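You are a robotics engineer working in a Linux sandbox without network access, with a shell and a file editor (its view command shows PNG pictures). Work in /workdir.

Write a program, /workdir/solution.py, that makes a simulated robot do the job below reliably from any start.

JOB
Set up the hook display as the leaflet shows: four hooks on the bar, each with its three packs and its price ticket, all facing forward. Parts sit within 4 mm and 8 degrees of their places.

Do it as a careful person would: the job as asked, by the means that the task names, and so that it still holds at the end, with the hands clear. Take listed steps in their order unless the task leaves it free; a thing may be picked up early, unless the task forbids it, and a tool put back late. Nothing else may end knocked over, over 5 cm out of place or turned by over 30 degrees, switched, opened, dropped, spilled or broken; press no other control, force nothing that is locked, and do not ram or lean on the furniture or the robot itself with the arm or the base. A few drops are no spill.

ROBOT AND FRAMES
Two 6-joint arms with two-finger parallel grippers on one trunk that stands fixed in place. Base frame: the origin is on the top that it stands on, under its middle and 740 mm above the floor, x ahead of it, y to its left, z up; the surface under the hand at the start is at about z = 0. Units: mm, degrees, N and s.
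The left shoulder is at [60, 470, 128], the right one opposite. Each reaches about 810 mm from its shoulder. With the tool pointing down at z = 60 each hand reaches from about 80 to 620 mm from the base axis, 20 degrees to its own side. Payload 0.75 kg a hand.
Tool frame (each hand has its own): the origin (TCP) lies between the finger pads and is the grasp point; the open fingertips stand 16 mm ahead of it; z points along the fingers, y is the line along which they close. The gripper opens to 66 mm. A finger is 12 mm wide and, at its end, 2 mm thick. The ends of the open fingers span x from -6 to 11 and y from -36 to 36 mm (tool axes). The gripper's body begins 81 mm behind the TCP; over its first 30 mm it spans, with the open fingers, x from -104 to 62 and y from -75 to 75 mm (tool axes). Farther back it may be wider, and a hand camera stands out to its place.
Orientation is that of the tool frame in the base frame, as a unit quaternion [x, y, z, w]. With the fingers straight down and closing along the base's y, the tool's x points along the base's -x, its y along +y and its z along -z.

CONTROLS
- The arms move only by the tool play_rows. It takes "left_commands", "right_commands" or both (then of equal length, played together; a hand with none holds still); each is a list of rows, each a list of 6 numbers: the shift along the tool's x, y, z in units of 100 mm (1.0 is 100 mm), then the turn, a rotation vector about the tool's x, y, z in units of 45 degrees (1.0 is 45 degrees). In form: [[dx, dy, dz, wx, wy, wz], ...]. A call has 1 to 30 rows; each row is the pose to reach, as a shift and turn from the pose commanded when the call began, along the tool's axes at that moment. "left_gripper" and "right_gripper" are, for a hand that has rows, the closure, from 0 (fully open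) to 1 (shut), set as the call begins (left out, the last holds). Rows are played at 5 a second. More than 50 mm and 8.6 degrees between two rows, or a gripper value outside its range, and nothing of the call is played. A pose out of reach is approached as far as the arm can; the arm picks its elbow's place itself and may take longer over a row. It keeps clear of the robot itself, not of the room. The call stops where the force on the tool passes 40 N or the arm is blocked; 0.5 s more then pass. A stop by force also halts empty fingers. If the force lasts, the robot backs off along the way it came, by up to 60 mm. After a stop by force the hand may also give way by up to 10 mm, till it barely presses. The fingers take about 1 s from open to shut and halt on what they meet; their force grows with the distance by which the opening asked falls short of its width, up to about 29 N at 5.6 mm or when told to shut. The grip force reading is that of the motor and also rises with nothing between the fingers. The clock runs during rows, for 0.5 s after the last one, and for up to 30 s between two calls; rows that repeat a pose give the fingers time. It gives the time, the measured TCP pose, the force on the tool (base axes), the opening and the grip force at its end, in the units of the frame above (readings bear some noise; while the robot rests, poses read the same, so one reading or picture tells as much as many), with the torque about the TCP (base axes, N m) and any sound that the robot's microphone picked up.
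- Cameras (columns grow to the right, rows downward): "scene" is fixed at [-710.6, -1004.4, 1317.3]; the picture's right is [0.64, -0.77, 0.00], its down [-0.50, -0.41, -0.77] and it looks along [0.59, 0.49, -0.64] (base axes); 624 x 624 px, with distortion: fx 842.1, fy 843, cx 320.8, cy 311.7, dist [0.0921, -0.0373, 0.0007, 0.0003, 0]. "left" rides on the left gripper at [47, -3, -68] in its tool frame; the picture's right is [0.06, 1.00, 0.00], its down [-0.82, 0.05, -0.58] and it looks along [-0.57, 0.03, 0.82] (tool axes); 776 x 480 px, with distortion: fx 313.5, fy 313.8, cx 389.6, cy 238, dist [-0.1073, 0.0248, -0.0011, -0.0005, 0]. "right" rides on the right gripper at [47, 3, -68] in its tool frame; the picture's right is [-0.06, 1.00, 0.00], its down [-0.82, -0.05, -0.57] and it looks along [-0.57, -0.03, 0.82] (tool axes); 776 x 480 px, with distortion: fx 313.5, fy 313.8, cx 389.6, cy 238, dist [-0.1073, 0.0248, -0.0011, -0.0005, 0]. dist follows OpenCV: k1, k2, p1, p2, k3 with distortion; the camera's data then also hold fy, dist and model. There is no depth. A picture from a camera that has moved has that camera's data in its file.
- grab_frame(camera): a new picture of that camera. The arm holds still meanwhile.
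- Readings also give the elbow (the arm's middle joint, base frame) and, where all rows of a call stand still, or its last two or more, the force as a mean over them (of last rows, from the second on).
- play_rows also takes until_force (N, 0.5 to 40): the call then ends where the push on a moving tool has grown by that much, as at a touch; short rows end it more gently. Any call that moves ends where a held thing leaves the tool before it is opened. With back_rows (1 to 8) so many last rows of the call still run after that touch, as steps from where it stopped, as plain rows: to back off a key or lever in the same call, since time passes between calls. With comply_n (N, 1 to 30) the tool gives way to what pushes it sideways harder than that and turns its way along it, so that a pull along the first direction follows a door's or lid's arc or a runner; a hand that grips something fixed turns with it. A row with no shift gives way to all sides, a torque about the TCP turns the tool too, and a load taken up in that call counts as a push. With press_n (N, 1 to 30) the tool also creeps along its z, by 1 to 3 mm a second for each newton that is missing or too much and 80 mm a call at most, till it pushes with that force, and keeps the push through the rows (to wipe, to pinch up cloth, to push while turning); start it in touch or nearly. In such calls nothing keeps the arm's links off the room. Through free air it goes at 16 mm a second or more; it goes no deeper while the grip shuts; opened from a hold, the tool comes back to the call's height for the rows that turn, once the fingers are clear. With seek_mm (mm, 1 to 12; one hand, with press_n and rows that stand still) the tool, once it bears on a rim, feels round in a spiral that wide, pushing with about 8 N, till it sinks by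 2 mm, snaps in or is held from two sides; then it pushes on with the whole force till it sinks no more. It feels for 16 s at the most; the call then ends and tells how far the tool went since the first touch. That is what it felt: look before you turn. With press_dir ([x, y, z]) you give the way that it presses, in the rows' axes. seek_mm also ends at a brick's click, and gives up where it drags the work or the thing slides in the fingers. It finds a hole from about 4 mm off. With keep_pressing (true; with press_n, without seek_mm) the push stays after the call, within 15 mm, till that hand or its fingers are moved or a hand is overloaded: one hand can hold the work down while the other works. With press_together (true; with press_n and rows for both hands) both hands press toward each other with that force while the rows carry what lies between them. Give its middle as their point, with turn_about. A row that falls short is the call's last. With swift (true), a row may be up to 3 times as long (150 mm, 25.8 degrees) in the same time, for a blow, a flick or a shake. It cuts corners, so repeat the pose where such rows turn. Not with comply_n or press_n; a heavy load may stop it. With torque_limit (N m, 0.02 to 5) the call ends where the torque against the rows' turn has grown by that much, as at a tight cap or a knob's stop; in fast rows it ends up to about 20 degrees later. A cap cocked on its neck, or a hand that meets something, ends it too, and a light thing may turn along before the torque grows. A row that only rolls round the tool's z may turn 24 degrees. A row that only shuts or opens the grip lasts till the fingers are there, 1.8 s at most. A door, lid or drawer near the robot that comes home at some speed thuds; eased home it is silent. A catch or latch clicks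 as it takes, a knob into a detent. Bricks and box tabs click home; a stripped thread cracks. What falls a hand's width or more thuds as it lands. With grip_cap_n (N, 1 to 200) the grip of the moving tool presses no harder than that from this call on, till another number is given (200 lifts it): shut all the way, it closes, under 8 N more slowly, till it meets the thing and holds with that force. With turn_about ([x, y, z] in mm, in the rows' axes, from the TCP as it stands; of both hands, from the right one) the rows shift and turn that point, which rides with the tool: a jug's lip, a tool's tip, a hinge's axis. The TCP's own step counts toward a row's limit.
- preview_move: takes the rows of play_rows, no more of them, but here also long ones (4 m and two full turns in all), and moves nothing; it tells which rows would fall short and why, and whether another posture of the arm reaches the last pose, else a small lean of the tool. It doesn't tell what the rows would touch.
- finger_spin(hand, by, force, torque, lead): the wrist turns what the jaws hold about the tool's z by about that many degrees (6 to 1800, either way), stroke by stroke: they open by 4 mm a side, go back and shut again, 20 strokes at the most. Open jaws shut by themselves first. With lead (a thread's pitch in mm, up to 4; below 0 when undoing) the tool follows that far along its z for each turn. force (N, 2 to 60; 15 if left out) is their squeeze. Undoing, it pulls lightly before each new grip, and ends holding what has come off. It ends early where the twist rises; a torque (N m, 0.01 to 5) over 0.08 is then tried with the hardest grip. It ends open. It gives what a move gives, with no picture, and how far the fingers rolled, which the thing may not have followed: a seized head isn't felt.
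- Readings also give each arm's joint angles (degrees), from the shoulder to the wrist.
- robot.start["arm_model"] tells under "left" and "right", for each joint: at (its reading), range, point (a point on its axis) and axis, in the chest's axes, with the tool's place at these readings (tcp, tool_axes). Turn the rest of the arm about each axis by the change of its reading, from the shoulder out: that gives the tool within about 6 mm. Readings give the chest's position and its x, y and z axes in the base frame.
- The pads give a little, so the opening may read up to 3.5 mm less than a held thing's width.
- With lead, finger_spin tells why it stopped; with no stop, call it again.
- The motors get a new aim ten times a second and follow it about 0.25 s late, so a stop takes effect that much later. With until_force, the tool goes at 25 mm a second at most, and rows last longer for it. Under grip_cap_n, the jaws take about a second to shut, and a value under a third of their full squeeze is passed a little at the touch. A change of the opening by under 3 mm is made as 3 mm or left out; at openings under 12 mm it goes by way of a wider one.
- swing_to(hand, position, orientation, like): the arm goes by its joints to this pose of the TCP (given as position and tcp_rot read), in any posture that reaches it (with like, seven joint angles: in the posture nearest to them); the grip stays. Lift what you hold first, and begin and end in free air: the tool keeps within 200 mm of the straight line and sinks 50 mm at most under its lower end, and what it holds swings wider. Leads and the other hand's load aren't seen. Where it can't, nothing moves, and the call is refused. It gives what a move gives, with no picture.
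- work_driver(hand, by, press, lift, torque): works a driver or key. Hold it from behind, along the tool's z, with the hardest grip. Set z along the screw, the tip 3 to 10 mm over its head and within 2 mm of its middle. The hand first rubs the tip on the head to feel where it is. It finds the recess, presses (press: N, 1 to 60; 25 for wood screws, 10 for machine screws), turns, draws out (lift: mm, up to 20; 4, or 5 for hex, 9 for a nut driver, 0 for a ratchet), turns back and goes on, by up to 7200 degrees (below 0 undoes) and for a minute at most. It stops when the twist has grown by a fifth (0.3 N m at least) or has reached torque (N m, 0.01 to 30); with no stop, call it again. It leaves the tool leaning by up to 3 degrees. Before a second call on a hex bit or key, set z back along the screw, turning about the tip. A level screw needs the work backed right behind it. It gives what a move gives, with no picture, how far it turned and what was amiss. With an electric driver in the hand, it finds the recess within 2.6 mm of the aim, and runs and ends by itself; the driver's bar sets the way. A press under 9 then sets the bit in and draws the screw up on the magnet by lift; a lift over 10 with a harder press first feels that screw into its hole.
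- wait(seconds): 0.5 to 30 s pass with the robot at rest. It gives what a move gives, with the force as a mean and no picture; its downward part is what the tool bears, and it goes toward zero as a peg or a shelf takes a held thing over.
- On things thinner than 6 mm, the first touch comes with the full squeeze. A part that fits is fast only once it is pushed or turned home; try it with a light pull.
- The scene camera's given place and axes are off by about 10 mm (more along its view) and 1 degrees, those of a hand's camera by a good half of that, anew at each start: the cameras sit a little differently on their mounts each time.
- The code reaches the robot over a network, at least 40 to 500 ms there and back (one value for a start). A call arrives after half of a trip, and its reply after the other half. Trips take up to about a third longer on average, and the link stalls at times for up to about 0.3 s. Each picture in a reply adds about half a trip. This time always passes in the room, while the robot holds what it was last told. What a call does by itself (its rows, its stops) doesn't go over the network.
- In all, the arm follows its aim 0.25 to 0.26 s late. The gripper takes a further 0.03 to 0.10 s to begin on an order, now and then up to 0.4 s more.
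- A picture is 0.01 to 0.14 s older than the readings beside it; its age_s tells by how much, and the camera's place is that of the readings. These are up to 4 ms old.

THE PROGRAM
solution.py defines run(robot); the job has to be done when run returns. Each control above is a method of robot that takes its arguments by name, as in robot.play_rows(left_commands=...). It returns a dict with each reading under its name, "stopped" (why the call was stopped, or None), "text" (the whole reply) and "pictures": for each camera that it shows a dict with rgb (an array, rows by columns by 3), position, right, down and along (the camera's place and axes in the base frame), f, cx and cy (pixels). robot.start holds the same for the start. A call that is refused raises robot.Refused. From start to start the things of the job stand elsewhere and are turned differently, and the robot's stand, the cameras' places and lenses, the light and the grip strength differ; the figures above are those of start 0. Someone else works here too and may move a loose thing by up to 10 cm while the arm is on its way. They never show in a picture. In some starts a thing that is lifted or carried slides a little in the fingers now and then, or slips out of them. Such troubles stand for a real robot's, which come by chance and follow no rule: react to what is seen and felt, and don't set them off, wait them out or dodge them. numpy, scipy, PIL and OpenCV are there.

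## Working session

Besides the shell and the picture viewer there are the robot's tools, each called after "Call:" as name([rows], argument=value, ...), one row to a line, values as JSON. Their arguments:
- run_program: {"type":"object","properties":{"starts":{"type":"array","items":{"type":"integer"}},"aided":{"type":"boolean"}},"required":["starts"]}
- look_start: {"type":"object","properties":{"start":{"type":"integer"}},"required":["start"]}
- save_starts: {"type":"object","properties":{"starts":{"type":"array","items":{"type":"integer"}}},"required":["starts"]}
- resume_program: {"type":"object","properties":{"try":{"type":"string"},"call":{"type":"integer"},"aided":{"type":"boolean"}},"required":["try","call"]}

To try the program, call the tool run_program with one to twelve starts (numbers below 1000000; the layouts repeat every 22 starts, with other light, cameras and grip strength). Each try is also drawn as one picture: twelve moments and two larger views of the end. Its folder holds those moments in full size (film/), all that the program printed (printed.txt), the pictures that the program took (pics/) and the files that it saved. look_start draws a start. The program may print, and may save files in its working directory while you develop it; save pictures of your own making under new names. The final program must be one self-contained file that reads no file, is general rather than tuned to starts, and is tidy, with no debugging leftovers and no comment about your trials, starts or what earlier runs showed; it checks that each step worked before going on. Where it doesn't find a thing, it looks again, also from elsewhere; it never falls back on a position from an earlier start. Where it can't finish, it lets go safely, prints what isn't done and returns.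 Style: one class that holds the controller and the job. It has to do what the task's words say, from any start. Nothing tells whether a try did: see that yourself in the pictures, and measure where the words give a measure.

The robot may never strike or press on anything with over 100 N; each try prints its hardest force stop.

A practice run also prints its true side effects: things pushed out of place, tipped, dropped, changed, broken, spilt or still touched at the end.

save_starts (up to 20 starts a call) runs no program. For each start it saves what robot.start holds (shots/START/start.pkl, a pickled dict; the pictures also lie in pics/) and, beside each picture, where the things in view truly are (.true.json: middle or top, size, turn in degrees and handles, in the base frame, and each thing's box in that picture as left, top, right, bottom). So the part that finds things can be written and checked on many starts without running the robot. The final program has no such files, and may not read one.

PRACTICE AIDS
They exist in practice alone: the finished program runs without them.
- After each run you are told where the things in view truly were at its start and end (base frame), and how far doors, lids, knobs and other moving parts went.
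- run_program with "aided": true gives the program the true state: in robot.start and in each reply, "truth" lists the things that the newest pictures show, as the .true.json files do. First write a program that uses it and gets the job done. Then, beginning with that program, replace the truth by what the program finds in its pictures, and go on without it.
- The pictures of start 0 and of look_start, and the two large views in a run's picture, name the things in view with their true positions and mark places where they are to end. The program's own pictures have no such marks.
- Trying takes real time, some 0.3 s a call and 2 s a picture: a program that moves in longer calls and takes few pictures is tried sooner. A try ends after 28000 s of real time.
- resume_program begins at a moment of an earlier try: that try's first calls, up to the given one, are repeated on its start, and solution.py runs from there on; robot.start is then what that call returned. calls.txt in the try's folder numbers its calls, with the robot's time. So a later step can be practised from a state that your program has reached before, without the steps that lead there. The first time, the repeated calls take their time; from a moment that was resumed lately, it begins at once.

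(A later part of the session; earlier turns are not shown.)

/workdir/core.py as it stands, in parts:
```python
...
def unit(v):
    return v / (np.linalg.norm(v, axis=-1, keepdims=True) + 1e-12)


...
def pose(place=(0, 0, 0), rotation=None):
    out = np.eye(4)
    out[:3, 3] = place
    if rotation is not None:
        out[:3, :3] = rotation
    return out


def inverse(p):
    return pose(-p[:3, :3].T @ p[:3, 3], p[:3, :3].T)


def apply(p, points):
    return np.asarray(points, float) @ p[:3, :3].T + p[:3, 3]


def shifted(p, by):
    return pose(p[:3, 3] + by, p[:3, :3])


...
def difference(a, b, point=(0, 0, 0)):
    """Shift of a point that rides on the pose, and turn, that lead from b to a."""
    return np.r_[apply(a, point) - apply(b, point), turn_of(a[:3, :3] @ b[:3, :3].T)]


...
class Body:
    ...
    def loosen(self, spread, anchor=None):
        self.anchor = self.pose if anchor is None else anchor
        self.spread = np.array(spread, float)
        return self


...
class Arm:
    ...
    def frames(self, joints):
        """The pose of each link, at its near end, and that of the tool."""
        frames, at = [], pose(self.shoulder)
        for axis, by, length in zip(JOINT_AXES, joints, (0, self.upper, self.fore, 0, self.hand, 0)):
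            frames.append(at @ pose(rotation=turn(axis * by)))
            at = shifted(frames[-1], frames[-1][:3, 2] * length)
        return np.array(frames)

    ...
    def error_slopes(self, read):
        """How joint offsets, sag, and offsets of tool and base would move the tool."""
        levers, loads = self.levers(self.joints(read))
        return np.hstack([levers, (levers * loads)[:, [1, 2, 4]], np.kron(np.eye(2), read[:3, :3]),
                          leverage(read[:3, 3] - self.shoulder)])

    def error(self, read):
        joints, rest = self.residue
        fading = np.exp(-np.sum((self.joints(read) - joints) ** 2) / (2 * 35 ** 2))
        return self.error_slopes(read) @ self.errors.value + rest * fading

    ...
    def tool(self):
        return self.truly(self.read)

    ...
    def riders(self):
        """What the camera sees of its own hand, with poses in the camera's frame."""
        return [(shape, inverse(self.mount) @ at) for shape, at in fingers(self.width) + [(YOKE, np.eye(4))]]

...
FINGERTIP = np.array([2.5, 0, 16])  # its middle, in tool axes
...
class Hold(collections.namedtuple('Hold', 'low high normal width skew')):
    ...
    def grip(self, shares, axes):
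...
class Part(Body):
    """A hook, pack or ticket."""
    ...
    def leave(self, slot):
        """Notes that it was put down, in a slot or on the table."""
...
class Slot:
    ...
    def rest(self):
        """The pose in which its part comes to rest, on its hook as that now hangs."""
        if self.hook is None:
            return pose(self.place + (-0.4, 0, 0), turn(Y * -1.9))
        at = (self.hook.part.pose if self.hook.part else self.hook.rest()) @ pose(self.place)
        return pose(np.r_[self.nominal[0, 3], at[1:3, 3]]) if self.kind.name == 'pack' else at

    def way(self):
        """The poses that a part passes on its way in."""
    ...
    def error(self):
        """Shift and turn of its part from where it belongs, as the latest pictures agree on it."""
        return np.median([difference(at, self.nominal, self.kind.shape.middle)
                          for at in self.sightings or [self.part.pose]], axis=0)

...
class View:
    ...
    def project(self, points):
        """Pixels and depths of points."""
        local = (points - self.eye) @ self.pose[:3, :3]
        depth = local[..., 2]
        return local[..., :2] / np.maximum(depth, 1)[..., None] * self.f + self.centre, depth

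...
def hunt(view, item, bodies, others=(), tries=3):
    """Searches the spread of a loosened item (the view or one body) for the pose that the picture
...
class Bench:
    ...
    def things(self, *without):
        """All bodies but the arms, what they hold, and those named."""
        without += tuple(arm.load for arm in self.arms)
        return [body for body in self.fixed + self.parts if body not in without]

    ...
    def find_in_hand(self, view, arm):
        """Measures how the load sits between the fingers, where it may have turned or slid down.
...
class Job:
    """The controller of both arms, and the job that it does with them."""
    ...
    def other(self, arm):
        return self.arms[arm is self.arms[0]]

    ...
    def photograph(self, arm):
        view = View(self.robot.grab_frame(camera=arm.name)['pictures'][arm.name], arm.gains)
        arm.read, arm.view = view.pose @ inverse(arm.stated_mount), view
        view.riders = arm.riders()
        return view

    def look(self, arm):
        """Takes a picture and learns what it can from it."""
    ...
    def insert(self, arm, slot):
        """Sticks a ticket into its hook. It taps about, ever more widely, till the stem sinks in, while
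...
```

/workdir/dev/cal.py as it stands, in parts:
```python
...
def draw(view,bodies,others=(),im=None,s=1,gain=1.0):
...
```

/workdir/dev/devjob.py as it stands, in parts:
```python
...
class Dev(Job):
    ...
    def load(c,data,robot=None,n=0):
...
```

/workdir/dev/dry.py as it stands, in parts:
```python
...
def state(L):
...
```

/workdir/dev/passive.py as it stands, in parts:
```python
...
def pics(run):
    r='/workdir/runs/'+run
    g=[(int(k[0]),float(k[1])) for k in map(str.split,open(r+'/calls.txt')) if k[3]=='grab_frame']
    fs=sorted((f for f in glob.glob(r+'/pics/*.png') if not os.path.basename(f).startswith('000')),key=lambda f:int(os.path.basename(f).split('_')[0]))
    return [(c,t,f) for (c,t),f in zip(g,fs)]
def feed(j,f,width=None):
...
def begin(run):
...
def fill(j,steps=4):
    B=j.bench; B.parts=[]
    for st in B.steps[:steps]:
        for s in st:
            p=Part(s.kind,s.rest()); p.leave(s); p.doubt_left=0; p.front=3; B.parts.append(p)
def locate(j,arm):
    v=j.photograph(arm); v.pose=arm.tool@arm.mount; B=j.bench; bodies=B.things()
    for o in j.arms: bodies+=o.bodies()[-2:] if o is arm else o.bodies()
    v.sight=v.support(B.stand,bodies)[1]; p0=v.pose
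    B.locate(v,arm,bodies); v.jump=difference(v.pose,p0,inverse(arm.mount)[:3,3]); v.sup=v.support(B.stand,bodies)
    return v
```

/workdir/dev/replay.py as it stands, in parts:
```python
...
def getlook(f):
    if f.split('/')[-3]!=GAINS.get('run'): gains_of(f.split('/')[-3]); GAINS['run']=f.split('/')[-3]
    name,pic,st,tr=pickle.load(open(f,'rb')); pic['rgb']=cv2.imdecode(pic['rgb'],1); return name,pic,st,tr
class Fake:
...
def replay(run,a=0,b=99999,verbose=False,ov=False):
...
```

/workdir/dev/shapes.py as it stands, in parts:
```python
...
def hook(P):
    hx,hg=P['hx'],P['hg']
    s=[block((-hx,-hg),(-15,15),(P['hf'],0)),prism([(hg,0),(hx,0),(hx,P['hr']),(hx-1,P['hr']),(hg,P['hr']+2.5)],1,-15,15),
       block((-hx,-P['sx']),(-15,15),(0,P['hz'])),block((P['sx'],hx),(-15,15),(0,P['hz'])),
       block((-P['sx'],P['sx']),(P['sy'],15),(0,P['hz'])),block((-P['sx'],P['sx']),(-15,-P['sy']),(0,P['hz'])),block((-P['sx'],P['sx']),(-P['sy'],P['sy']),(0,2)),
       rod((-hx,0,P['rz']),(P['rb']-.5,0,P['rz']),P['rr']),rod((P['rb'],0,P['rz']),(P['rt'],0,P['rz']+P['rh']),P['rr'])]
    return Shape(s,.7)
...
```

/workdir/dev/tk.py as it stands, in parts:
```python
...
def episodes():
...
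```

```bash
cd /workdir; cat tmp/p161.py; cat dev/tk.py; cat src/c_vision.py
```

```text
import sys; sys.path.insert(0,'/workdir/dev')
from passive import *
run='052_start161'; f0='tmp/p161.pkl'; N=60
if not os.path.exists(f0):
    j,P=begin(run)
    for c,t,f in P[:10]: j.look(feed(j,f,66))
    j.bench.parts=[]; P=P[:-N]
    for k,(c,t,f) in enumerate(P):
        if k==len(P)-12: fill(j)
        if k<10 or k<len(P)-12 and c%4: continue
        arm=feed(j,f); j.other(arm).read=j.other(arm).frames(j.other(arm).parked)[5]; locate(j,arm)
    d=Dev.__new__(Dev); vars(d).update(vars(j)); open(f0,'wb').write(d.state())
d=Dev.load(f0); j=Job.__new__(Job); vars(j).update(vars(d)); j.robot=replay.Fake()
for c,t,f in pics(run)[-N:]:
    arm=feed(j,f); j.bench.missing=lambda:[]
    v=j.look(arm); s=j.bench.slots[3]
    print(c,t,arm.name,arm.width,v.located,s.part and s.part.seen==v.number,s.part and difference(s.part.pose,s.nominal,HOOK.middle),s.part and s.error(),[x.done for x in j.bench.slots[:4]])
# tk.py k n : replays the looks of logged ticket insertions; error of the estimate when the stem is truly in the socket
from devjob import *
import replay,glob,re
def episodes():
    for r in sorted(glob.glob('runs/04[01]_start*')):
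        cur=None
        for l in open(r+'/log.txt'):
            if l[0]!='[': continue
            n=int(l[1:].split()[0])
            m=re.search(r'MOVE (\w+) \w+ ticket .*-> (\w+ ticket)',l)
            if 'MOVE' in l or 'SETBACK' in l: cur=dict(run=r[5:],arm=m[1],slot=m[2],looks=[],taps=0) if m else None
            elif cur and 'watch=' in l: cur['looks']+=[cur['last'],n]
            elif cur and 'inhand=' in l: cur['last']=n
            elif cur and 'lower to' in l and '+9 ' in l: cur['taps']+=1
            elif cur and 'PUT' in l: yield cur; cur=None
def one(e):
    j=None; grips=[]; loc=''
    for n in e['looks']:
        name,pic,st,tr=replay.getlook(f'runs/{e["run"]}/st/look{n:04d}.pkl'); s=Dev.load(st,None,n)
        if j is None: j=s; j.robot=replay.Fake(); j.photograph=lambda arm:Job.photograph(j,arm)
        for x,y in zip(j.arms,s.arms): x.read,x.width=y.read,y.width
        H=j.arms[e['arm']=='right']; H.load.pose=H.tool@inverse(H.grip.tool)
        j.robot.pic=pic; v=Job.look(j,j.arms[name=='right']); loc+=str(int(v.located))
        if name!=e['arm']: grips.append(H.grip.tool); loc+='' if H.load.seen==v.number else '?'
    slot=next(s for s in j.bench.slots if s.name==e['slot'])
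    E=[difference(H.tool@inverse(g),slot.rest(),H.load.kind.point) for g in (grips[min(1,len(grips)-1)],grips[-1])]
    print(e['run'],e['arm'][0],e['slot'][:1],e['taps'],loc[-10:],*np.round(np.r_[E[0][:3],E[1]],1),flush=True)
if __name__=='__main__':
    for e in list(episodes())[int(sys.argv[1])::int(sys.argv[2])]: one(e)


# ------------------------------------------------------------------------------------- pictures

class View:
    """A picture without distortion, turned upright, and the pose of the camera that took it."""

    maps = {}
    numbers = itertools.count()

    def __init__(self, picture, gains=1):
        height, width = picture['rgb'].shape[:2]
        self.size = np.array([int(width * 1.16), int(height * 1.1)])
        self.f = picture['f']
        self.centre = (self.size - 1) / 2
        key = (picture['f'], picture['cx'], picture['cy'])
        if key not in View.maps:
            lens = np.array([[self.f, 0, picture['cx']], [0, picture.get('fy', self.f), picture['cy']], [0, 0, 1]])
            plain = np.array([[-self.f, 0, self.centre[0]], [0, -self.f, self.centre[1]], [0, 0, 1]])
            u, v = cv2.initUndistortRectifyMap(lens, np.array(picture.get('dist', np.zeros(5)), float),
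                                               None, plain, tuple(self.size), cv2.CV_32FC1)
            View.maps[key] = u, v, (u > 2) & (u < width - 3) & (v > 2) & (v < height - 3)
        u, v, self.valid = View.maps[key]
        self.rgb = cv2.remap(np.ascontiguousarray(picture['rgb']), u, v, cv2.INTER_CUBIC,
                             borderMode=cv2.BORDER_REPLICATE)
        self.smooth = cv2.GaussianBlur(self.rgb * np.float32(gains), (0, 0), 0.8)
        self.pose = camera_pose(picture)
        self.pivot = np.zeros(3)
        self.anchor, self.spread = self.pose, None
        self.riders = []  # (shape, pose in the camera's frame) of what moves with the camera
        self.number, self.located = next(View.numbers), False
        self._ridges = {}
        hue, saturation, value = cv2.split(cv2.cvtColor(self.smooth / 255, cv2.COLOR_RGB2HSV))
        coloured = self.valid & (saturation * value > 0.075)
        self.tint = {colour: coloured & (abs(wrap(hue - middle)) < span) & (saturation > least)
                     for colour, (middle, span, _, least) in HUES.items()}
        self.paint = {colour: tint & (saturation > HUES[colour][2]) for colour, tint in self.tint.items()}

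    loosen = Body.loosen

    def white_balance(self):
        """The gains for red, green and blue that would give the table in this picture its true colour."""
        pixels = self.project(np.mgrid[50:600:10, -500:500:10, :1].reshape(3, -1).T)[0]
        columns, rows = pixels[self.read(self.valid, pixels) > 0].astype(int).T
        colours = self.smooth[rows, columns] + 0.01
        gains = TABLE_COLOUR * colours[:, 1:2] / colours
        plausible = (abs(gains - 1) < 0.2).all(1) & (colours[:, 1] > 65)
        return np.median(gains[plausible], axis=0) if plausible.sum() > 100 else np.ones(3)

    def gradients(self, image):
        """Twice the direction of the edge at each pixel, as cosine and sine, and its strength."""
        gx, gy = (cv2.Sobel(image, -1, *d, scale=0.125) for d in ((1, 0), (0, 1)))
        total = np.ones((1, 3), np.float32)
        c, s = cv2.transform(gx * gx - gy * gy, total), cv2.transform(2 * gx * gy, total)
        energy = cv2.magnitude(c, s) + 1e-6
        floor = (2.0 + 0.022 * cv2.transform(image, total / 3)) ** 2
        return c / energy, s / energy, energy / (energy + floor)

    def ridges(self, shrink):
        """For eight directions, a shrunk map of how near an edge of that direction is."""
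        if shrink not in self._ridges:
            base = 2 if shrink > 2 else 1
            image = self.smooth if base == 1 else cv2.resize(self.smooth, None, fx=0.5, fy=0.5,
                                                             interpolation=cv2.INTER_AREA)
            c, s, strength = self.gradients(image)
            width = shrink // base
            maps = []
            for a in np.arange(8) * np.pi / 4:
                agree = np.maximum(c * math.cos(a) + s * math.sin(a) - 0.6, 0) * 2.5
                spread = cv2.dilate(strength * agree, np.ones((width | 1,) * 2, np.uint8))
                small = cv2.resize(spread, tuple(self.size // shrink), interpolation=cv2.INTER_AREA)
                small = cv2.GaussianBlur(small, (0, 0), 0.7)
                small -= 0.7 * cv2.blur(small, (11, 11))
                maps.append(cv2.copyMakeBorder(small, 1, 1, 1, 1, cv2.BORDER_CONSTANT))
            self._ridges[shrink] = np.array(maps)
        return self._ridges[shrink]

    def ridge_score(self, pixels, normals, shrink):
        """How well pixels with these normals lie on edges."""
        maps = self.ridges(shrink)
        high, wide = maps.shape[1:]
        direction = np.rint(np.arctan2(normals[..., 1], normals[..., 0]) * (8 / np.pi)).astype(np.int32) % 8
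        u = np.clip((pixels[..., 0] + 0.5) / shrink + 1, 0, wide - 1).astype(np.int32)
        v = np.clip((pixels[..., 1] + 0.5) / shrink + 1, 0, high - 1).astype(np.int32)
        return maps.ravel()[(direction * high + v) * wide + u]

    @property
    def eye(self):
        return self.pose[:3, 3]

    def project(self, points):
        """Pixels and depths of points."""
        local = (points - self.eye) @ self.pose[:3, :3]
        depth = local[..., 2]
        return local[..., :2] / np.maximum(depth, 1)[..., None] * self.f + self.centre, depth

    def rays(self, pixels):
        flat = (np.asarray(pixels, float) - self.centre) / self.f
        return np.concatenate([flat, np.ones(flat.shape[:-1] + (1,))], -1) @ self.pose[:3, :3].T

    def on_level(self, pixels, z):
        rays = self.rays(pixels)
        return self.eye + rays * ((z - self.eye[2]) / np.minimum(rays[..., 2:], -1e-3))

    def surfaced(self, body):
        """The pose of a body, moved along the line of sight if it would else be sunk in the table."""
        away = body.middle - self.eye
        return shifted(body.pose, away / min(away[2], -30) * max(-lowest([(body.shape, body.pose)]), 0))

    def read(self, image, pixels, outside=0):
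        """The values of an image at the nearest pixels."""
        at = np.rint(np.clip(pixels, -1, self.size)).astype(int)
        inside = ((at >= 0) & (at < self.size)).all(-1)
        at = np.clip(at, 0, self.size - 1)
        return np.where(inside, image[at[..., 1], at[..., 0]], outside)

    def hidden(self, points, bodies, own=None):
        """Which points lie behind the bodies or behind what rides with the camera."""
        hidden = np.zeros(len(points), bool)
        rays = points - self.eye
        length = np.linalg.norm(rays, axis=1)
        rays = rays / length[:, None]
        placed = [(b.shape, b.pose, -0.15 if b is own else 0.4) for b in bodies]
        placed += [(shape, self.pose @ at, 0.8) for shape, at in self.riders]
        for shape, at, margin in placed:
            to = apply(at, shape.middle) - self.eye
            ahead = np.clip(rays @ to, 0, length)
            near = ~hidden & (to @ to - 2 * ahead * (rays @ to) + ahead ** 2 < (shape.radius + 1) ** 2)
            if near.any():
                back = inverse(at)
                hidden[near] = shape.hides(apply(back, self.eye), apply(back, points[near]), margin)
        return hidden

    def edges(self, body, others=(), gap=3.0):
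        """Indices of a body's edge samples in sight, about a gap of pixels apart, and which of
        them lie on its outline."""
        shape = body.shape
        eye = apply(inverse(body.pose), self.eye)
        index = np.flatnonzero(shape.real)
        to_eye = eye - shape.points[index]
        facing = np.einsum('nkj,nj->nk', shape.sides[index], to_eye) > 0
        outline = facing[:, 0] != facing[:, 1]
        keep = np.where(shape.rounded[index], outline, facing.any(1))
        index, outline = index[keep], outline[keep]
        points = apply(body.pose, shape.points[index])
        pixels, depth = self.project(points)
        ahead = self.project(points + shape.along[index] @ body.pose[:3, :3].T * shape.spacing)[0]
        keep = ((depth > 15) & (self.read(self.valid, pixels) > 0)
                & (shape.rank[index] * gap < np.linalg.norm(ahead - pixels, axis=1)))
        index, outline, points = index[keep], outline[keep], points[keep]
        keep = ~self.hidden(points, [body] + [b for b in others if b is not body], body)
        return index[keep], outline[keep]

    def trace(self, body, index):
        """Points, pixels and outward picture normals of edge samples."""
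        shape, rotation = body.shape, body.pose[:3, :3]
        points = apply(body.pose, shape.points[index])
        across = np.cross(points - self.eye, shape.along[index] @ rotation.T)
        across *= np.where((across * (shape.sides[index].sum(1) @ rotation.T)).sum(1) < 0, -1, 1)[:, None]
        return points, self.project(points)[0], unit(across @ self.pose[:3, :2])

    def rim(self, body, others=(), gap=3.0):
        """The same for the samples in sight on a body's outline."""
        index, outline = self.edges(body, others, gap)
        return self.trace(body, index[outline])

    def search(self, pixels, normals, reach):
        """Offset along each normal to the likeliest edge within reach, and that edge's strength."""
        half = int(np.ceil(reach)) + 2
        steps = np.arange(-half, half + 1)
        line = pixels[:, None] + normals[:, None] * steps[:, None]
        along = np.c_[normals[:, 1], -normals[:, 0]][:, None] * 1.3
        strips = [cv2.remap(self.smooth, (line + k * along).astype(np.float32), None, cv2.INTER_LINEAR,
                            borderMode=cv2.BORDER_REPLICATE) for k in (-1, 0, 1)]
        mean = sum(strips) / 3
        across = np.linalg.norm(mean[:, 2:] - mean[:, :-2], axis=2) / 2
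        askew = np.linalg.norm(strips[2] - strips[0], axis=2)[:, 1:-1] / 2.6
        slope = np.maximum(across - askew, 0) / (2.0 + 0.022 * mean[:, 1:-1].mean(2))
        peak = (across[:, 1:-1] >= across[:, :-2]) & (across[:, 1:-1] > across[:, 2:])
        strength = slope[:, 1:-1] ** 2 / (1 + slope[:, 1:-1] ** 2) * peak
        best = (strength * (1 + 0.1 * np.log1p(slope[:, 1:-1]))
                * np.exp(-(steps[2:-2] / reach) ** 2)).argmax(1)
        rows = np.arange(len(pixels))
        before, top, after = (across[rows, best + k] for k in range(3))
        fine = np.clip((before - after) / np.minimum(2 * (before - 2 * top + after), -1e-6), -0.5, 0.5)
        return steps[2:-2][best] + fine, strength[rows, best]

    def agreement(self, body, others):
        """The samples in sight on a body's outline, and how surely (0 to 1) each lies on an edge."""
        points, pixels, normals = self.rim(body, others)
        if not len(pixels):
            return points, np.zeros(0)
        offset, strength = self.search(pixels, normals, 2.0)
        return points, (abs(offset) < 1.5) * np.minimum(strength / 0.5, 1)

    def support(self, body, others=()):
        """The share of a body's outline that lies on edges, and how many samples are in sight."""
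        found = self.agreement(body, others)[1]
        return found.sum() / max(len(found), 1), len(found)

    def sees(self, body, points, normals, others, grazing=0.15):
        """Which points on a body's surface face the camera, which are in sight, and their pixels."""
        eye = apply(inverse(body.pose), self.eye)
        facing = (unit(eye - points) * normals).sum(1) > grazing
        facing[facing] = ~body.shape.hides(eye, points[facing], -0.15)
        points = apply(body.pose, points)
        pixels, depth = self.project(points)
        seen = facing & (depth > 15) & (self.read(self.valid, pixels) > 0)
        seen[seen] = ~self.hidden(points[seen], [b for b in others if b is not body])
        return facing, seen, pixels

    def rate(self, kind, poses, shrink, paint):
        """How well the edges, and a blurred mask of its colour, show a part at each of many poses."""
        shape, index = kind.shape, kind.sample
        local = (inverse(self.pose) @ poses)[:, :3].astype(np.float32)
        eyes = -np.einsum('nji,nj->ni', local[:, :, :3], local[:, :, 3])

        def facing(points, normals):
            return eyes @ normals.T.astype(np.float32) > (points * normals).sum(1)

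        def placed(vectors, weight, n, m):
            return (local @ np.c_[vectors, np.full(len(vectors), weight)].T.astype(np.float32))[n, :, m]

        one, other = (facing(shape.points[index], shape.sides[index, k]) for k in (0, 1))
        n, m = np.nonzero(np.where(shape.rounded[index], one != other, one | other))
        points, along = placed(shape.points[index], 1, n, m), placed(shape.along[index], 0, n, m)
        flat = points[:, :2] / np.maximum(points[:, 2:], 1)
        normals = (along[:, :2] - flat * along[:, 2:])[:, ::-1] * np.float32([1, -1])
        found = self.ridge_score(flat * self.f + self.centre, normals, shrink)
        score = np.bincount(n, found * np.minimum(np.hypot(*normals.T), 1), len(poses)) / len(n) * len(poses)
        if paint is not None:
            plain = np.flatnonzero(~kind.printed)[::4]
            n, m = np.nonzero(facing(kind.skin[plain], kind.normals[plain]))
            points = placed(kind.skin[plain], 1, n, m)
            found = self.read(paint, points[:, :2] / np.maximum(points[:, 2:], 1) * self.f + self.centre)
            score += 0.5 * np.bincount(n, found, len(poses)) / (np.bincount(n, None, len(poses)) + 2)
        return score

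    def guesses(self, kind, pixels, rests, paint, dice, count=4000):
        """The few poses, best first, in which a part that rests in one of these ways on the table
        and covers some of these pixels matches the picture best."""
        def spun(poses, degrees):
            out = poses.copy()
            out[:, :3, :3] = Rotation.from_rotvec(degrees, degrees=True).as_matrix() @ poses[:, :3, :3]
            out[:, :3, 3] += (poses[:, :3, :3] - out[:, :3, :3]) @ kind.shape.middle
            return out

        poses = spun(rests[dice.integers(len(rests), size=count)], np.outer(dice.uniform(0, 360, count), Z))
        marks = kind.skin[~kind.printed] if kind.colour else kind.shape.points[kind.shape.real]
        marks = np.einsum('nij,nj->ni', poses[:, :3, :3], dice.choice(marks, count)) + poses[:, :3, 3]
        poses[:, :3, 3] += self.on_level(dice.choice(pixels, count), marks[:, 2:]) - marks
        scale = np.median((poses[:, :3, 3] - self.eye) @ self.pose[:3, 2]) / self.f
        tumbling = len(rests) > 10
        ends = np.c_[[kind.shape.low, kind.shape.high], [1, 1]]
        for shrink, blur in ((8, 7), (8, 4), (4, 3), (4, 2), (2, 0)):
            order = np.argsort(-self.rate(kind, poses, shrink, paint))[:300]
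            spots = (poses[order] @ ends.T).reshape(len(order), -1)
            leaders = []
            for k in range(len(order)):
                if (np.linalg.norm(spots[leaders] - spots[k], axis=1) > (blur or 5) * 1.5 * scale).all():
                    leaders.append(k)
                    if len(leaders) == 24:
                        break
            poses = poses[order[leaders]]
            if blur:
                step = 0.6 * blur * scale
                jitter = dice.normal(size=(len(poses) * 40, 6)) * [1, 1, 0.3, 0.2, 0.2, 1.5]
                if tumbling:
                    jitter = dice.normal(size=jitter.shape) * [1, 1, 1, 3, 3, 1.5]
                tried = spun(np.repeat(poses, 40, 0), jitter[:, 3:] * step)
                tried[:, :3, 3] += jitter[:, :3] * step
                poses = np.vstack([poses, tried])
        return poses

    def silhouette(self, placed, grow=0):
        """Mask of the pixels that the given (shape, pose) pairs cover."""
        mask = np.zeros(self.size[::-1], np.uint8)
        for shape, at in placed:
            local = inverse(self.pose) @ at
            for solid in shape.solids:
                corners = apply(local, solid.corners)
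                front = corners[:, 2] > 8
                if not front.any():
                    continue
                if not front.all():
                    a, b = corners[front][:, None], corners[~front][None]
                    cut = a + (b - a) * ((a[..., 2:] - 8) / (a[..., 2:] - b[..., 2:]))
                    corners = np.vstack([corners[front], cut.reshape(-1, 3)])
                pixels = corners[:, :2] / corners[:, 2:] * self.f + self.centre
                cv2.fillConvexPoly(mask, cv2.convexHull((pixels * 8).astype(np.int32)), 1, shift=3)
        if grow:
            kernel = cv2.getStructuringElement(cv2.MORPH_ELLIPSE, (2 * abs(grow) + 1,) * 2)
            mask = cv2.dilate(mask, kernel) if grow > 0 else cv2.erode(mask, kernel)
        return mask > 0


def fit(views, bodies, others=(), reaches=(8, 5, 3, 2, 2), gap=3.0):
    """Moves the loosened views and bodies till the bodies' edges lie on those in the pictures."""
    loose = [item for item in (*views, *bodies) if item.spread is not None]
    slot = {id(item): slice(6 * k, 6 * k + 6) for k, item in enumerate(loose)}
    everything = list(bodies) + [b for b in others if b not in bodies]
    normal_matrix = np.zeros((6 * len(loose),) * 2)
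    for reach in reaches:
        matches = []
        for view, body in itertools.product(views, bodies):
            if view.spread is None and body.spread is None:
                continue
            index, outline = view.edges(body, everything, gap)
            if len(index) > 3:
                _, pixels, normals = view.trace(body, index)
                offset, strength = view.search(pixels, normals, reach)
                matches.append((view, body, body.shape.points[index], normals,
                                (pixels * normals).sum(1) + offset, strength * np.where(outline, 1, 0.7)))
        for scale in (0.6 * reach, 0.4 * reach, 0.3 * reach):
            normal_matrix = np.zeros((6 * len(loose),) * 2)
            pull = np.zeros(6 * len(loose))
            for item in loose:
                k = slot[id(item)]
                normal_matrix[k, k] = np.diag(item.spread ** -2.0)
                pull[k] = difference(item.anchor, item.pose, item.pivot) / item.spread ** 2
            for view, body, local, normals, found, strength in matches:
                points = apply(body.pose, local)
                pixels, depth = view.project(points)
                miss = found - (pixels * normals).sum(1)
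                weight = strength / (1 + (miss / scale) ** 2) ** 2 / (0.6 * reach) ** 2
                lean = -((pixels - view.centre) * normals).sum(1) / view.f
                slope = np.c_[normals, lean] @ view.pose[:3, :3].T * (view.f / np.maximum(depth, 10))[:, None]
                rows = [(slot[id(item)], sign * np.c_[slope, np.radians(
                            np.cross(points - apply(item.pose, item.pivot), slope))])
                        for item, sign in ((view, -1), (body, 1)) if item.spread is not None]
                for k, a in rows:
                    pull[k] += a.T @ (weight * miss)
                    for j, b in rows:
                        normal_matrix[k, j] += a.T @ (weight[:, None] * b)
            step = np.linalg.solve(normal_matrix, pull)
            for item in loose:
                item.pose = nudged(item.pose, step[slot[id(item)]], apply(item.pose, item.pivot))
    doubt = np.linalg.inv(normal_matrix)
    for item in loose:
        item.doubt = doubt[slot[id(item)], slot[id(item)]]


def hunt(view, item, bodies, others=(), tries=3):
    """Searches the spread of a loosened item (the view or one body) for the pose that the picture
    supports best, and leaves the item there. Returns that support."""
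    everything = list(bodies) + [b for b in others if b not in bodies]
    dice = np.random.default_rng(0)
    traces = [view.trace(b, view.edges(b, everything, 4.0)[0]) for b in bodies]
    points, pixels, normals = (np.vstack([t[k] for t in traces]) for k in range(3))
    if len(points) < 10:
        return 0.0
    keep = dice.permutation(len(points))[:260]
    points, pixels, normals = points[keep], pixels[keep], normals[keep]
    start, pivot = item.pose, apply(item.pose, item.pivot)
    sign = -0.1 if item is view else 0.1
    motion = np.array([(view.project(apply(nudged(np.eye(4), sign * e, pivot), points))[0] - pixels) * 10
                       for e in np.eye(6)])
    effect = np.einsum('kni,ni->kn', motion, normals)
    effect = effect @ effect.T / len(points)
    offset = difference(start, item.anchor, item.pivot)
    steps = np.vstack([np.zeros(6), dice.normal(size=(2500, 6)) * item.spread - offset])
    for shrink, blur in ((8, 7), (8, 4), (4, 3), (4, 2), (2, 1.2), (2, 0)):
        moved = pixels.astype(np.float32) + (steps @ motion.reshape(6, -1)).astype(np.float32).reshape(
            len(steps), -1, 2)
        score = view.ridge_score(moved, normals, shrink).mean(1)
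        score -= 0.003 * (((steps + offset) / item.spread) ** 2).sum(1)
        leaders = []
        for k in np.argsort(-score)[:400]:
            gaps = steps[k] - np.array(leaders).reshape(-1, 6)
            if (np.einsum('ni,ij,nj->n', gaps, effect, gaps) > (blur or 3) ** 2).all():
                leaders.append(steps[k])
                if len(leaders) == 20:
                    break
        steps = np.array(leaders)
        if blur:
            scatter = np.linalg.inv(np.diag(3 / item.spread ** 2) + 4 * effect / blur ** 2)
            jitter = dice.multivariate_normal(np.zeros(6), scatter, (len(steps), 70))
            steps = np.vstack([steps, (steps[:, None] + jitter).reshape(-1, 6)])
    held = [(x, x.spread) for x in (view, *bodies) if x is not item]
    for x, _ in held:
        x.spread = None
    results = []
    for step in steps[:tries]:
        item.pose = nudged(start, step, pivot)
        fit([view], bodies, others, (5, 3, 2, 2))
        found = np.array([view.support(b, everything) for b in bodies])
        total = found[:, 0] @ found[:, 1]
        stray = ((difference(item.pose, item.anchor, item.pivot) / item.spread) ** 2).sum()
        share = total / max(found[:, 1].sum(), 1)
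        results.append((total / (found[:, 1].sum() + 20) - 0.003 * stray, share, item.pose, item.doubt))
    for x, spread in held:
        x.spread = spread
    _, share, item.pose, item.doubt = max(results, key=lambda r: r[0])
    return share
```

```bash
cd /workdir; cat > tmp/p171.py <<'E'
import sys; sys.path.insert(0,'/workdir/dev')
from passive import *
run='055_start171'; f0='tmp/p171.pkl'
if not os.path.exists(f0):
    j,P=begin(run)
    for c,t,f in P[:12]: j.look(feed(j,f,66))
    j.bench.parts=[]; P=[p for p in P if p[0]<885]
    for k,(c,t,f) in enumerate(P):
        if c>=740 and not j.bench.parts: fill(j)
        if k<12 or c<740 and c%3: continue
        arm=feed(j,f); j.other(arm).read=j.other(arm).frames(j.other(arm).parked)[5]; v=locate(j,arm)
        if c>740 and arm.name=='left': print(c,v.located,v.sight,v.jump)
    d=Dev.__new__(Dev); vars(d).update(vars(j)); open(f0,'wb').write(d.state())
d=Dev.load(f0); j=Job.__new__(Job); vars(j).update(vars(d)); j.robot=replay.Fake()
ims=[]; print(j.bench.leeway, j.bench.fixtures['rail'].pose[:3,3]-j.bench.origin)
for c,t,f in pics(run):
    if 885<=c<=1003 and 'left' in f:
        arm=feed(j,f); j.other(arm).read=j.other(arm).frames(j.other(arm).parked)[5]; v=locate(j,arm)
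        print(c,t,arm.name,arm.width,v.located,v.sight,v.sup,v.jump,apply(arm.tool,FINGERTIP)-j.bench.origin)
        ims.append(draw(v,j.bench.things()[:3]+j.bench.parts[:1],gain=1.3)[100:,250:650])
while len(ims)%4: ims.append(ims[0]*0)
cv2.imwrite('tmp/m.jpg',np.vstack([np.hstack(ims[k:k+4]) for k in range(0,8,4)]))
E
time python tmp/p171.py
```

```text
origin [ 434.4 -117.5   -0. ] [array([-0.5,  3.7,  5.9,  0. , -0.2,  0.5]), array([  5. ,   0.4, -11.7,  -0.2,   0.1,   0.2])]
758 True 283 [ 0.8  0.1 -0.  -0.1  0.2 -0.1]
761 True 280 [ 0.2 -0.1  0.  -0.   0.1 -0. ]
767 True 280 [ 0.  -0.1  0.1  0.   0.   0. ]
789 True 305 [ 0.  -0.   0.3 -0.   0.  -0. ]
792 True 305 [-0.2  0.   0.  -0.  -0.   0. ]
802 True 305 [ 0.   0.1  0.1 -0.   0.   0. ]
825 True 272 [-0.4  0.1 -0.8  0.1  0.  -0.1]
828 True 273 [-0.2  0.   0.1  0.  -0.   0. ]
834 True 273 [-0.1  0.  -0.1 -0.  -0.  -0. ]
873 True 248 [ 0.2 -1.   1.8  0.2 -0.  -0. ]
876 True 96 [ 0.4  0.  -0.3 -0.   0.  -0.1]
881 False 63 [0. 0. 0. 0. 0. 0.]
{'rail': array([1. , 0.9, 0.5, 0.1, 0.1, 0.5]), 'rack': array([1.6, 1.6, 0.5, 0.1, 0.1, 1. ]), 'leaflet': array([1.8, 1.4, 0.5, 0.1, 0.1, 0.8])} [ 50.1 386.    0.4]
885 1602.7 left 2.6 True 213 (np.float32(0.63114697), 217) [ 0.4 -1.   1.5 -0.1  0.   0. ] [ -0.7 149.3 261. ]
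890 1613.6 left 2.6 True 224 (np.float32(0.69433403), 226) [-0.3  0.  -0.8  0.4 -0.2  0. ] [  1.9 149.7 244.8]
903 1631.1 left 2.6 True 261 (np.float32(0.7807397), 253) [-0.3 -0.4 -0.7  0.3 -0.7  0.3] [  4.4 153.2 242.9]
920 1651.3 left 2.6 True 251 (np.float32(0.887807), 243) [-0.7  0.3  0.4 -0.2 -0.8 -0.4] [  4.6 154.1 242.6]
943 1675.8 left 2.6 True 211 (np.float32(0.7650792), 211) [-0.1  0.1 -0.1 -0.1 -0.3 -0.2] [  4.  154.7 242.8]
968 1702.0 left 2.6 True 230 (np.float32(0.60210174), 218) [-0.3  0.  -0.   0.1  0.3  0.2] [  2.4 152.9 242.2]
982 1718.4 left 2.6 True 225 (np.float32(0.6330661), 227) [-0.3 -0.2  0.1  0.  -0.3  0.1] [  2.9 153.7 242.6]
999 1737.4 left 2.6 True 229 (np.float32(0.7993983), 227) [ 0.4  0.5 -0.3  0.1 -0.1  0.2] [  7.5 155.4 221.9]
1003 1745.0 left 25 False 337 (np.float32(0.47138873), 337) [0. 0. 0. 0. 0. 0.] [  4.9 178.5 260.6]
real	1m25.906s
user	1m21.848s
sys	0m3.268s
```

View /workdir/tmp/m.jpg

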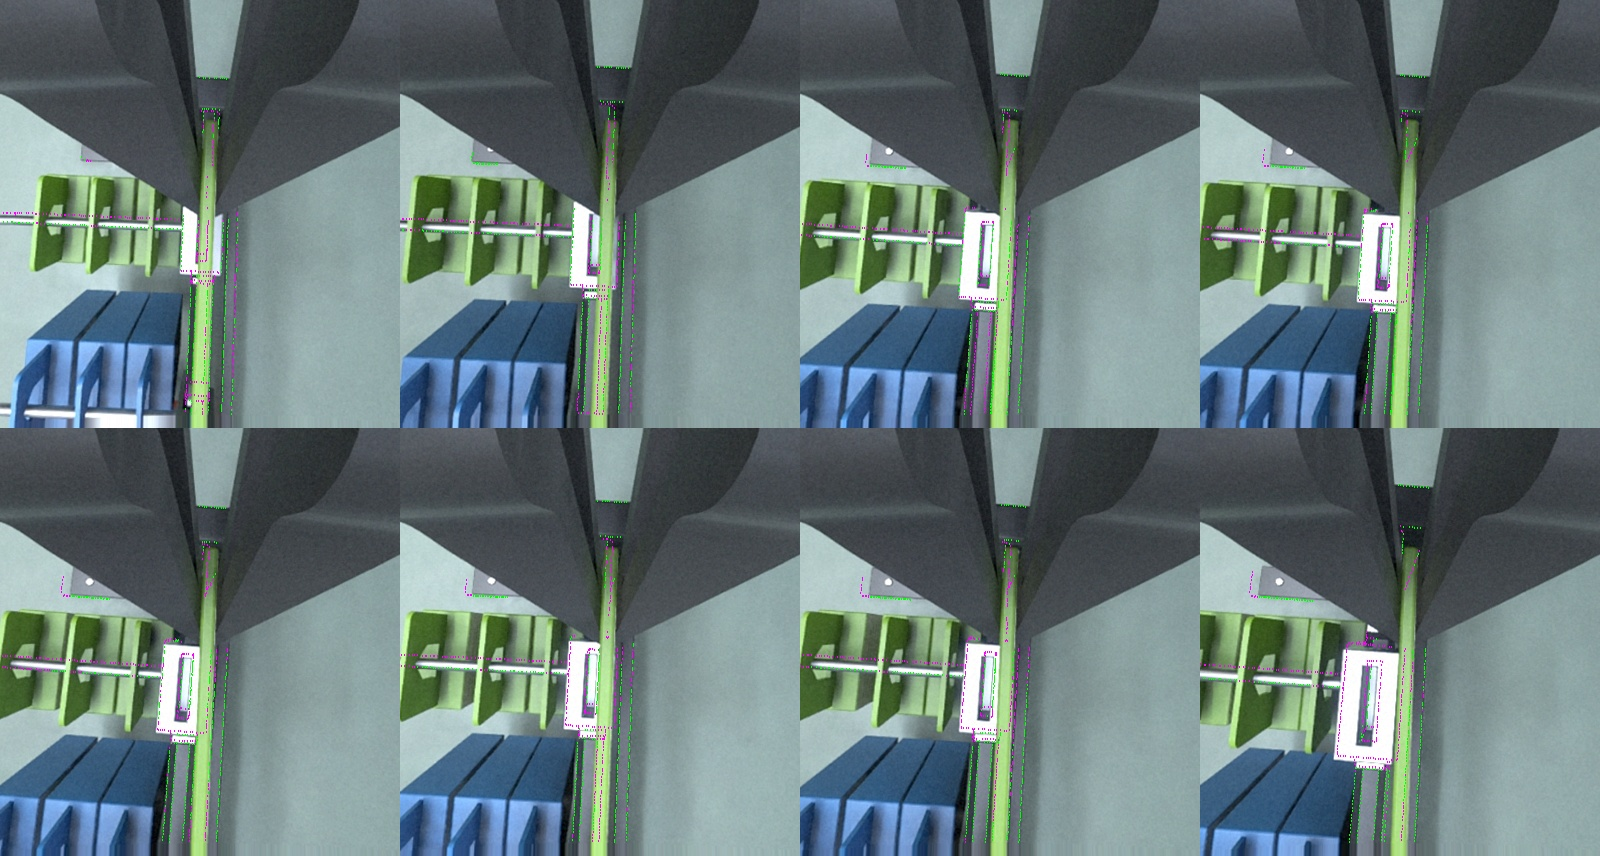

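```bash
cd /workdir; cat > tmp/q171.py <<'E'
import sys; sys.path.insert(0,'/workdir/dev')
from passive import *
run='055_start171'; f0='tmp/p171.pkl'
d=Dev.load(f0); j=Job.__new__(Job); vars(j).update(vars(d)); j.robot=replay.Fake(); B=j.bench; B.missing=lambda:[]
L,R=j.arms; slot=B.steps[4][0]
for s in B.steps[4][1:]:
    p=Part(s.kind,s.rest()); p.leave(s); p.doubt_left=0; p.front=3; B.parts.append(p)
ims=[]
for c,t,f in pics(run):
    if 885<=c<=1000:
        arm=feed(j,f)
        if c==885:
            R.read=R.frames(R.parked)[5]
            p=Part(slot.kind,slot.way()[0]); p.doubt_left=0; p.front=3; B.parts.append(p)
            g=copy.copy(slot.kind.firm[0]); g.tool=g.other=inverse(p.pose)@L.tool; g.width=2.6; L.load,L.grip=p,g
            print(apply(g.tool,FINGERTIP),g.tool[:3,:3].round(2))
        p.pose=L.tool@inverse(g.tool)
        v=j.look(arm)
        print(c,arm.name,v.located,difference(v.pose,v.anchor,v.pivot),'seen',p.seen==v.number,'face %.2f'%abs(unit(v.eye-p.middle)@p.pose[:3,0]),'stem',difference(p.pose,slot.rest(),p.kind.point),'tip',apply(g.tool,FINGERTIP),'hook',slot.hook.error())
        if arm is R:
            im=draw(v,B.things()[:3]+B.parts,gain=1.3); u=v.project(p.middle)[0].astype(int)
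            ims.append(cv2.resize(im[u[1]-50:u[1]+80,u[0]-60:u[0]+70],None,fx=3,fy=3))
while len(ims)%4: ims.append(ims[0]*0)
cv2.imwrite('tmp/m.jpg',np.vstack([np.hstack(ims[k:k+4]) for k in range(0,8,4)]))
E
time python tmp/q171.py
```

```text
[-237.7  -15.2    6.1] [[-0.4 -0.7 -0.6]
 [-0.6  0.7 -0.4]
 [ 0.7  0.2 -0.7]]
885 left True [ 0.5 -0.4 -0.1 -0.  -0.  -0.1] seen False face 0.05 stem [-0.2 33.8 35.6 10.6 -1.9  4.9] tip [  0.  -15.2   6.1] hook [-0.4 -0.5 -1.7 -0.  -1.8  0. ]
888 right True [-0.1 -1.1  0.2  0.2 -0.1  0.2] seen True face 0.67 stem [-0.1  4.7 31.4  3.1 -1.6  5.1] tip [ 2.3 11.3  6.5] hook [-0.4 -0.3 -1.7 -0.  -1.8  0.1]
890 left True [ 4.5  0.1 -0.7  0.2 -0.3  0.1] seen True face 0.00 stem [ 8.4  5.9 15.3  4.2 -0.4  0.2] tip [-0.1 11.3  6.4] hook [-0.4 -0.5 -1.7 -0.  -1.8  0. ]
891 right True [ 0.  -0.1 -0.1  0.  -0.   0. ] seen True face 0.62 stem [ 8.4  7.3 11.7  0.5 -0.5  0.2] tip [ 0.1  8.6 10.8] hook [-0.4 -0.4 -1.7 -0.  -1.7  0.1]
903 left True [-4.7 -0.7  0.6  0.   0.3 -0.2] seen True face 0.00 stem [ 6.3 10.8 11.1  1.   0.1  0.8] tip [-0.2  8.6 10.8] hook [-0.4 -0.5 -1.7 -0.  -1.8  0. ]
904 right True [-0.1 -0.  -0.1 -0.  -0.   0. ] seen True face 0.63 stem [ 6.4  6.7 13.4  0.4 -0.1  0.7] tip [-0.3 12.1  8.8] hook [-0.4 -0.3 -1.7 -0.  -1.6  0.2]
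920 left True [-0.   0.   0.2  0.1  0.   0.1] seen True face 0.00 stem [ 6.5  7.5 12.7  0.2  0.2  0.7] tip [-0.2 12.1  8.8] hook [-0.  -0.3 -1.7  0.  -1.6  0. ]
921 right True [-0. -0.  0.  0. -0.  0.] seen True face 0.62 stem [ 6.7  5.9 13.3 -0.8  0.2 -0.3] tip [-0.2 13.1  8.5] hook [-0.4 -0.3 -1.7 -0.  -1.6  0.3]
943 left True [ 0.1  0.   0.  -0.1  0.  -0. ] seen True face 0.00 stem [ 6.5  7.  12.9 -0.   0.5  1.6] tip [-0.1 13.1  8.5] hook [-0.  -0.3 -1.7  0.  -2.1  0. ]
944 right True [ 0.   0.1  0.  -0.   0.  -0. ] seen True face 0.63 stem [ 6.6  7.1 13.4  0.4  0.2  1.1] tip [-0.2 12.8  8.3] hook [-0.4 -0.3 -1.7  0.  -1.6  0.3]
968 left True [-0.2  0.1  0.2  0.1 -0.1  0. ] seen True face 0.00 stem [ 4.5  6.1 12.6 -0.2  1.   0.8] tip [-0.1 12.8  8.3] hook [-0.  -0.5 -1.7  0.1 -2.3 -0.5]
969 right True [ 0.  -0.  -0.1  0.   0.   0. ] seen True face 0.62 stem [ 4.7  5.7 13.2 -0.2  0.4 -0.2] tip [-0.2 12.7  8.4] hook [-0.4 -0.7 -1.7  0.  -1.6  0.3]
982 left True [-0.  -0.1 -0.1 -0.1  0.1 -0. ] seen True face 0.00 stem [ 5.6  7.6 12.5  0.4  0.5  1.6] tip [-0.1 12.7  8.4] hook [ 0.1 -0.8 -1.7  0.  -2.5 -0.5]
983 right True [ 0.1 -0.1 -0.   0.   0.   0. ] seen True face 0.63 stem [ 5.8  6.8 13.4  0.4 -0.2  0.6] tip [-0.2 12.8  8.3] hook [-0.4 -0.9 -1.7  0.  -1.6  0.3]
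999 left True [ 0.1  0.5 -0.2 -0.  -0.1  0. ] seen True face 0.00 stem [ 9.8  8.9 -8.1  0.7  0.9  1.3] tip [-0.1 12.8  8.3] hook [ 0.  -0.9 -1.7  0.  -2.5  0.1]
1000 right True [-0.1  0.   0.1 -0.  -0.  -0. ] seen True face 0.62 stem [10.1  9.4 -8.2  2.   0.1  0.9] tip [-0.1 12.6  8.8] hook [-0.4 -0.9 -1.7  0.  -1.8  0.3]
real	0m13.733s
user	0m13.434s
sys	0m0.222s
```

View /workdir/tmp/m.jpg

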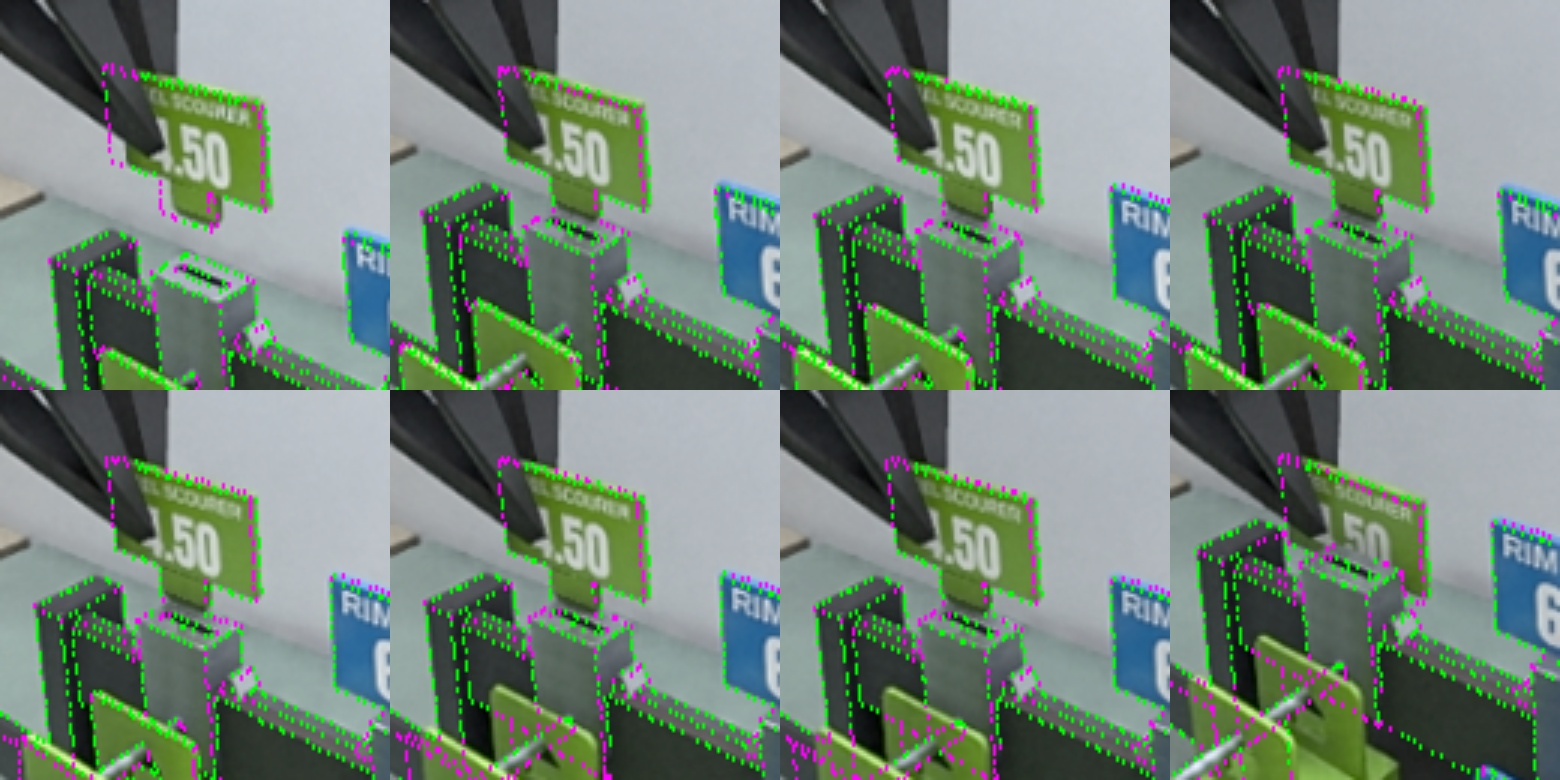

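```bash
cd /workdir; cat dev/replay.py | head -40; cat > dev/lk.py <<'E'
# lk.py k n : how firmly the holder's camera is located during ticket insertions, with several sets of marks
from tk import *
import passive
def locate(B,view,arm,bodies,extra,tries,wide):
    marks=[B.stand]+[B.fixtures[n] for n in('rail','rack') if B.leeway[n][:2].max()<2]+extra
    slopes=arm.error_slopes(arm.read)
    spread=np.hypot(1.5*np.sqrt(np.diag(slopes@arm.errors.doubt@slopes.T)),[wide]*3+[0.3]*3)
    view.pivot=inverse(arm.mount)[:3,3]; view.loosen(spread)
    return hunt(view,view,marks,bodies,tries=tries)
def test(tag,j,arm):
    B=j.bench; v=Job.photograph(j,arm); B.find_in_hand(v,arm); v.riders.append((arm.load.shape,inverse(arm.grip.tool@arm.mount)))
    bodies=B.things()
    for o in j.arms: bodies+=o.bodies()[-2:] if o is arm else o.bodies()
    hooks=[s.part for s in B.steps[0] if s.filled]; packs=[p for p in B.parts if p.placed and p.kind.name=='pack']
    p0=arm.tool@arm.mount; out=[]
    for extra,tries,wide in (([],2,1.5),(hooks,2,1.5),(hooks+packs,2,1.5)):
        for dx in (0,-5,5):
            v.pose=shifted(p0,X*dx); s=locate(B,v,arm,bodies,extra,tries,wide)
            out+=[difference(v.pose,p0,apply(inverse(arm.mount),(0,0,35)))[0],s]
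    print(tag,*np.round(out,2),flush=True)
if __name__=='__main__':
    k,n=int(sys.argv[1]),int(sys.argv[2])
    for e in list(episodes())[k::n]:
        c=e['looks'][min(2,len(e['looks'])-2)]
        name,pic,st,tr=replay.getlook(f'runs/{e["run"]}/st/look{c:04d}.pkl'); j=Dev.load(st,None,c); j.robot=replay.Fake(); j.robot.pic=pic
        test(f"{e['run']}:{c}:{e['arm'][0]}{e['slot'][0]}",j,j.arms[name=='right'])
E
time (python dev/lk.py 0 4 > tmp/lk.a & python dev/lk.py 1 4 > tmp/lk.b; wait); cat tmp/lk.[ab] | column -t
```

```text
# replay.py run [from] [to] [-v] [-o]: runs the perception on saved looks in sequence
from devjob import *
import glob,json,re
def looks(run): return sorted(glob.glob(f'runs/{run}/st/look*.pkl'))
def getlook(f):
    if f.split('/')[-3]!=GAINS.get('run'): gains_of(f.split('/')[-3]); GAINS['run']=f.split('/')[-3]
    name,pic,st,tr=pickle.load(open(f,'rb')); pic['rgb']=cv2.imdecode(pic['rgb'],1); return name,pic,st,tr
class Fake:
    n=0;t=0;last={}
    def grab_frame(s,camera): return {'pictures':{camera:s.pic}}
def truth0(run):
    s=int(run.split('start')[1])%22
    return pickle.load(open(f'shots/{s}/start.pkl','rb')),[t for t in json.load(open(f'shots/{s}/pics/000_scene.true.json'))]
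def alltruth(run):
    T=[]
    for f in looks(run):
        for t in pickle.load(open(f,'rb'))[3] or []:
            if not any(np.linalg.norm(np.subtract(t['centre'],u['centre']))<3 for u in T): T.append(t)
    return T
NAMES={'scourer pack':'green pack','rim block pack':'blue pack','lint sheet pack':'red pack','display hook':'hook'}
def compare(B,T,all=False):
    g=[t for t in T if t['name']=='green price ticket']
    off=np.array([g[0]['centre'][0]+23,g[0]['centre'][1]+413,0])-B.origin
    for p in B.parts:
        t=min(T,key=lambda t:np.linalg.norm(t['centre']-p.middle-off)); d=p.middle+off-t['centre']; y=wrap(bearing(p.pose[:3,0])-90-t['yaw'])
        if p.kind.colour=='yellow' and np.linalg.norm(d)>20: bad=p.unsure
        else: bad=np.linalg.norm(d[:2])>5 or abs(d[2])>6 or (abs(y)>5 and p.pose[2,2]>.9) or p.unsure or p.pose[2,2]<.997
        if bad or all: print('  ',p.kind,p.middle,'rest',B.rest_of(p),'front %.1f near %.0f doubt %.2f'%(p.front,p.nearest,p.doubt_left),'|',t['name'],d,round(y),t.get('tilt'))
def replay(run,a=0,b=99999,verbose=False,ov=False):
    j=None; t0=time.process_time(); done=None;k=0
    for f in looks(run):
        n=int(f[-8:-4])
        if not a<=n<=b: continue
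        name,pic,st,tr=getlook(f); s=Dev.load(st,None,n)
        if s.bench is None: last=(name,pic); continue
        if j is None:
            j=s; j.robot=Fake(); j.f=sys.stdout if verbose else open(os.devnull,'w'); j.t0=time.time()
            if a==0: j.bench=Bench(j.bench.origin,j.arms,j.dice)
        for x,y in zip(j.arms,s.arms): x.read,x.width=y.read,y.width
        j.robot.pic=pic; j.robot.n=n; j.robot.last={'pictures':{name:pic}}; k+=1
real	0m43.505s
user	1m23.411s
sys	0m0.588s
bash: column: command not found
```

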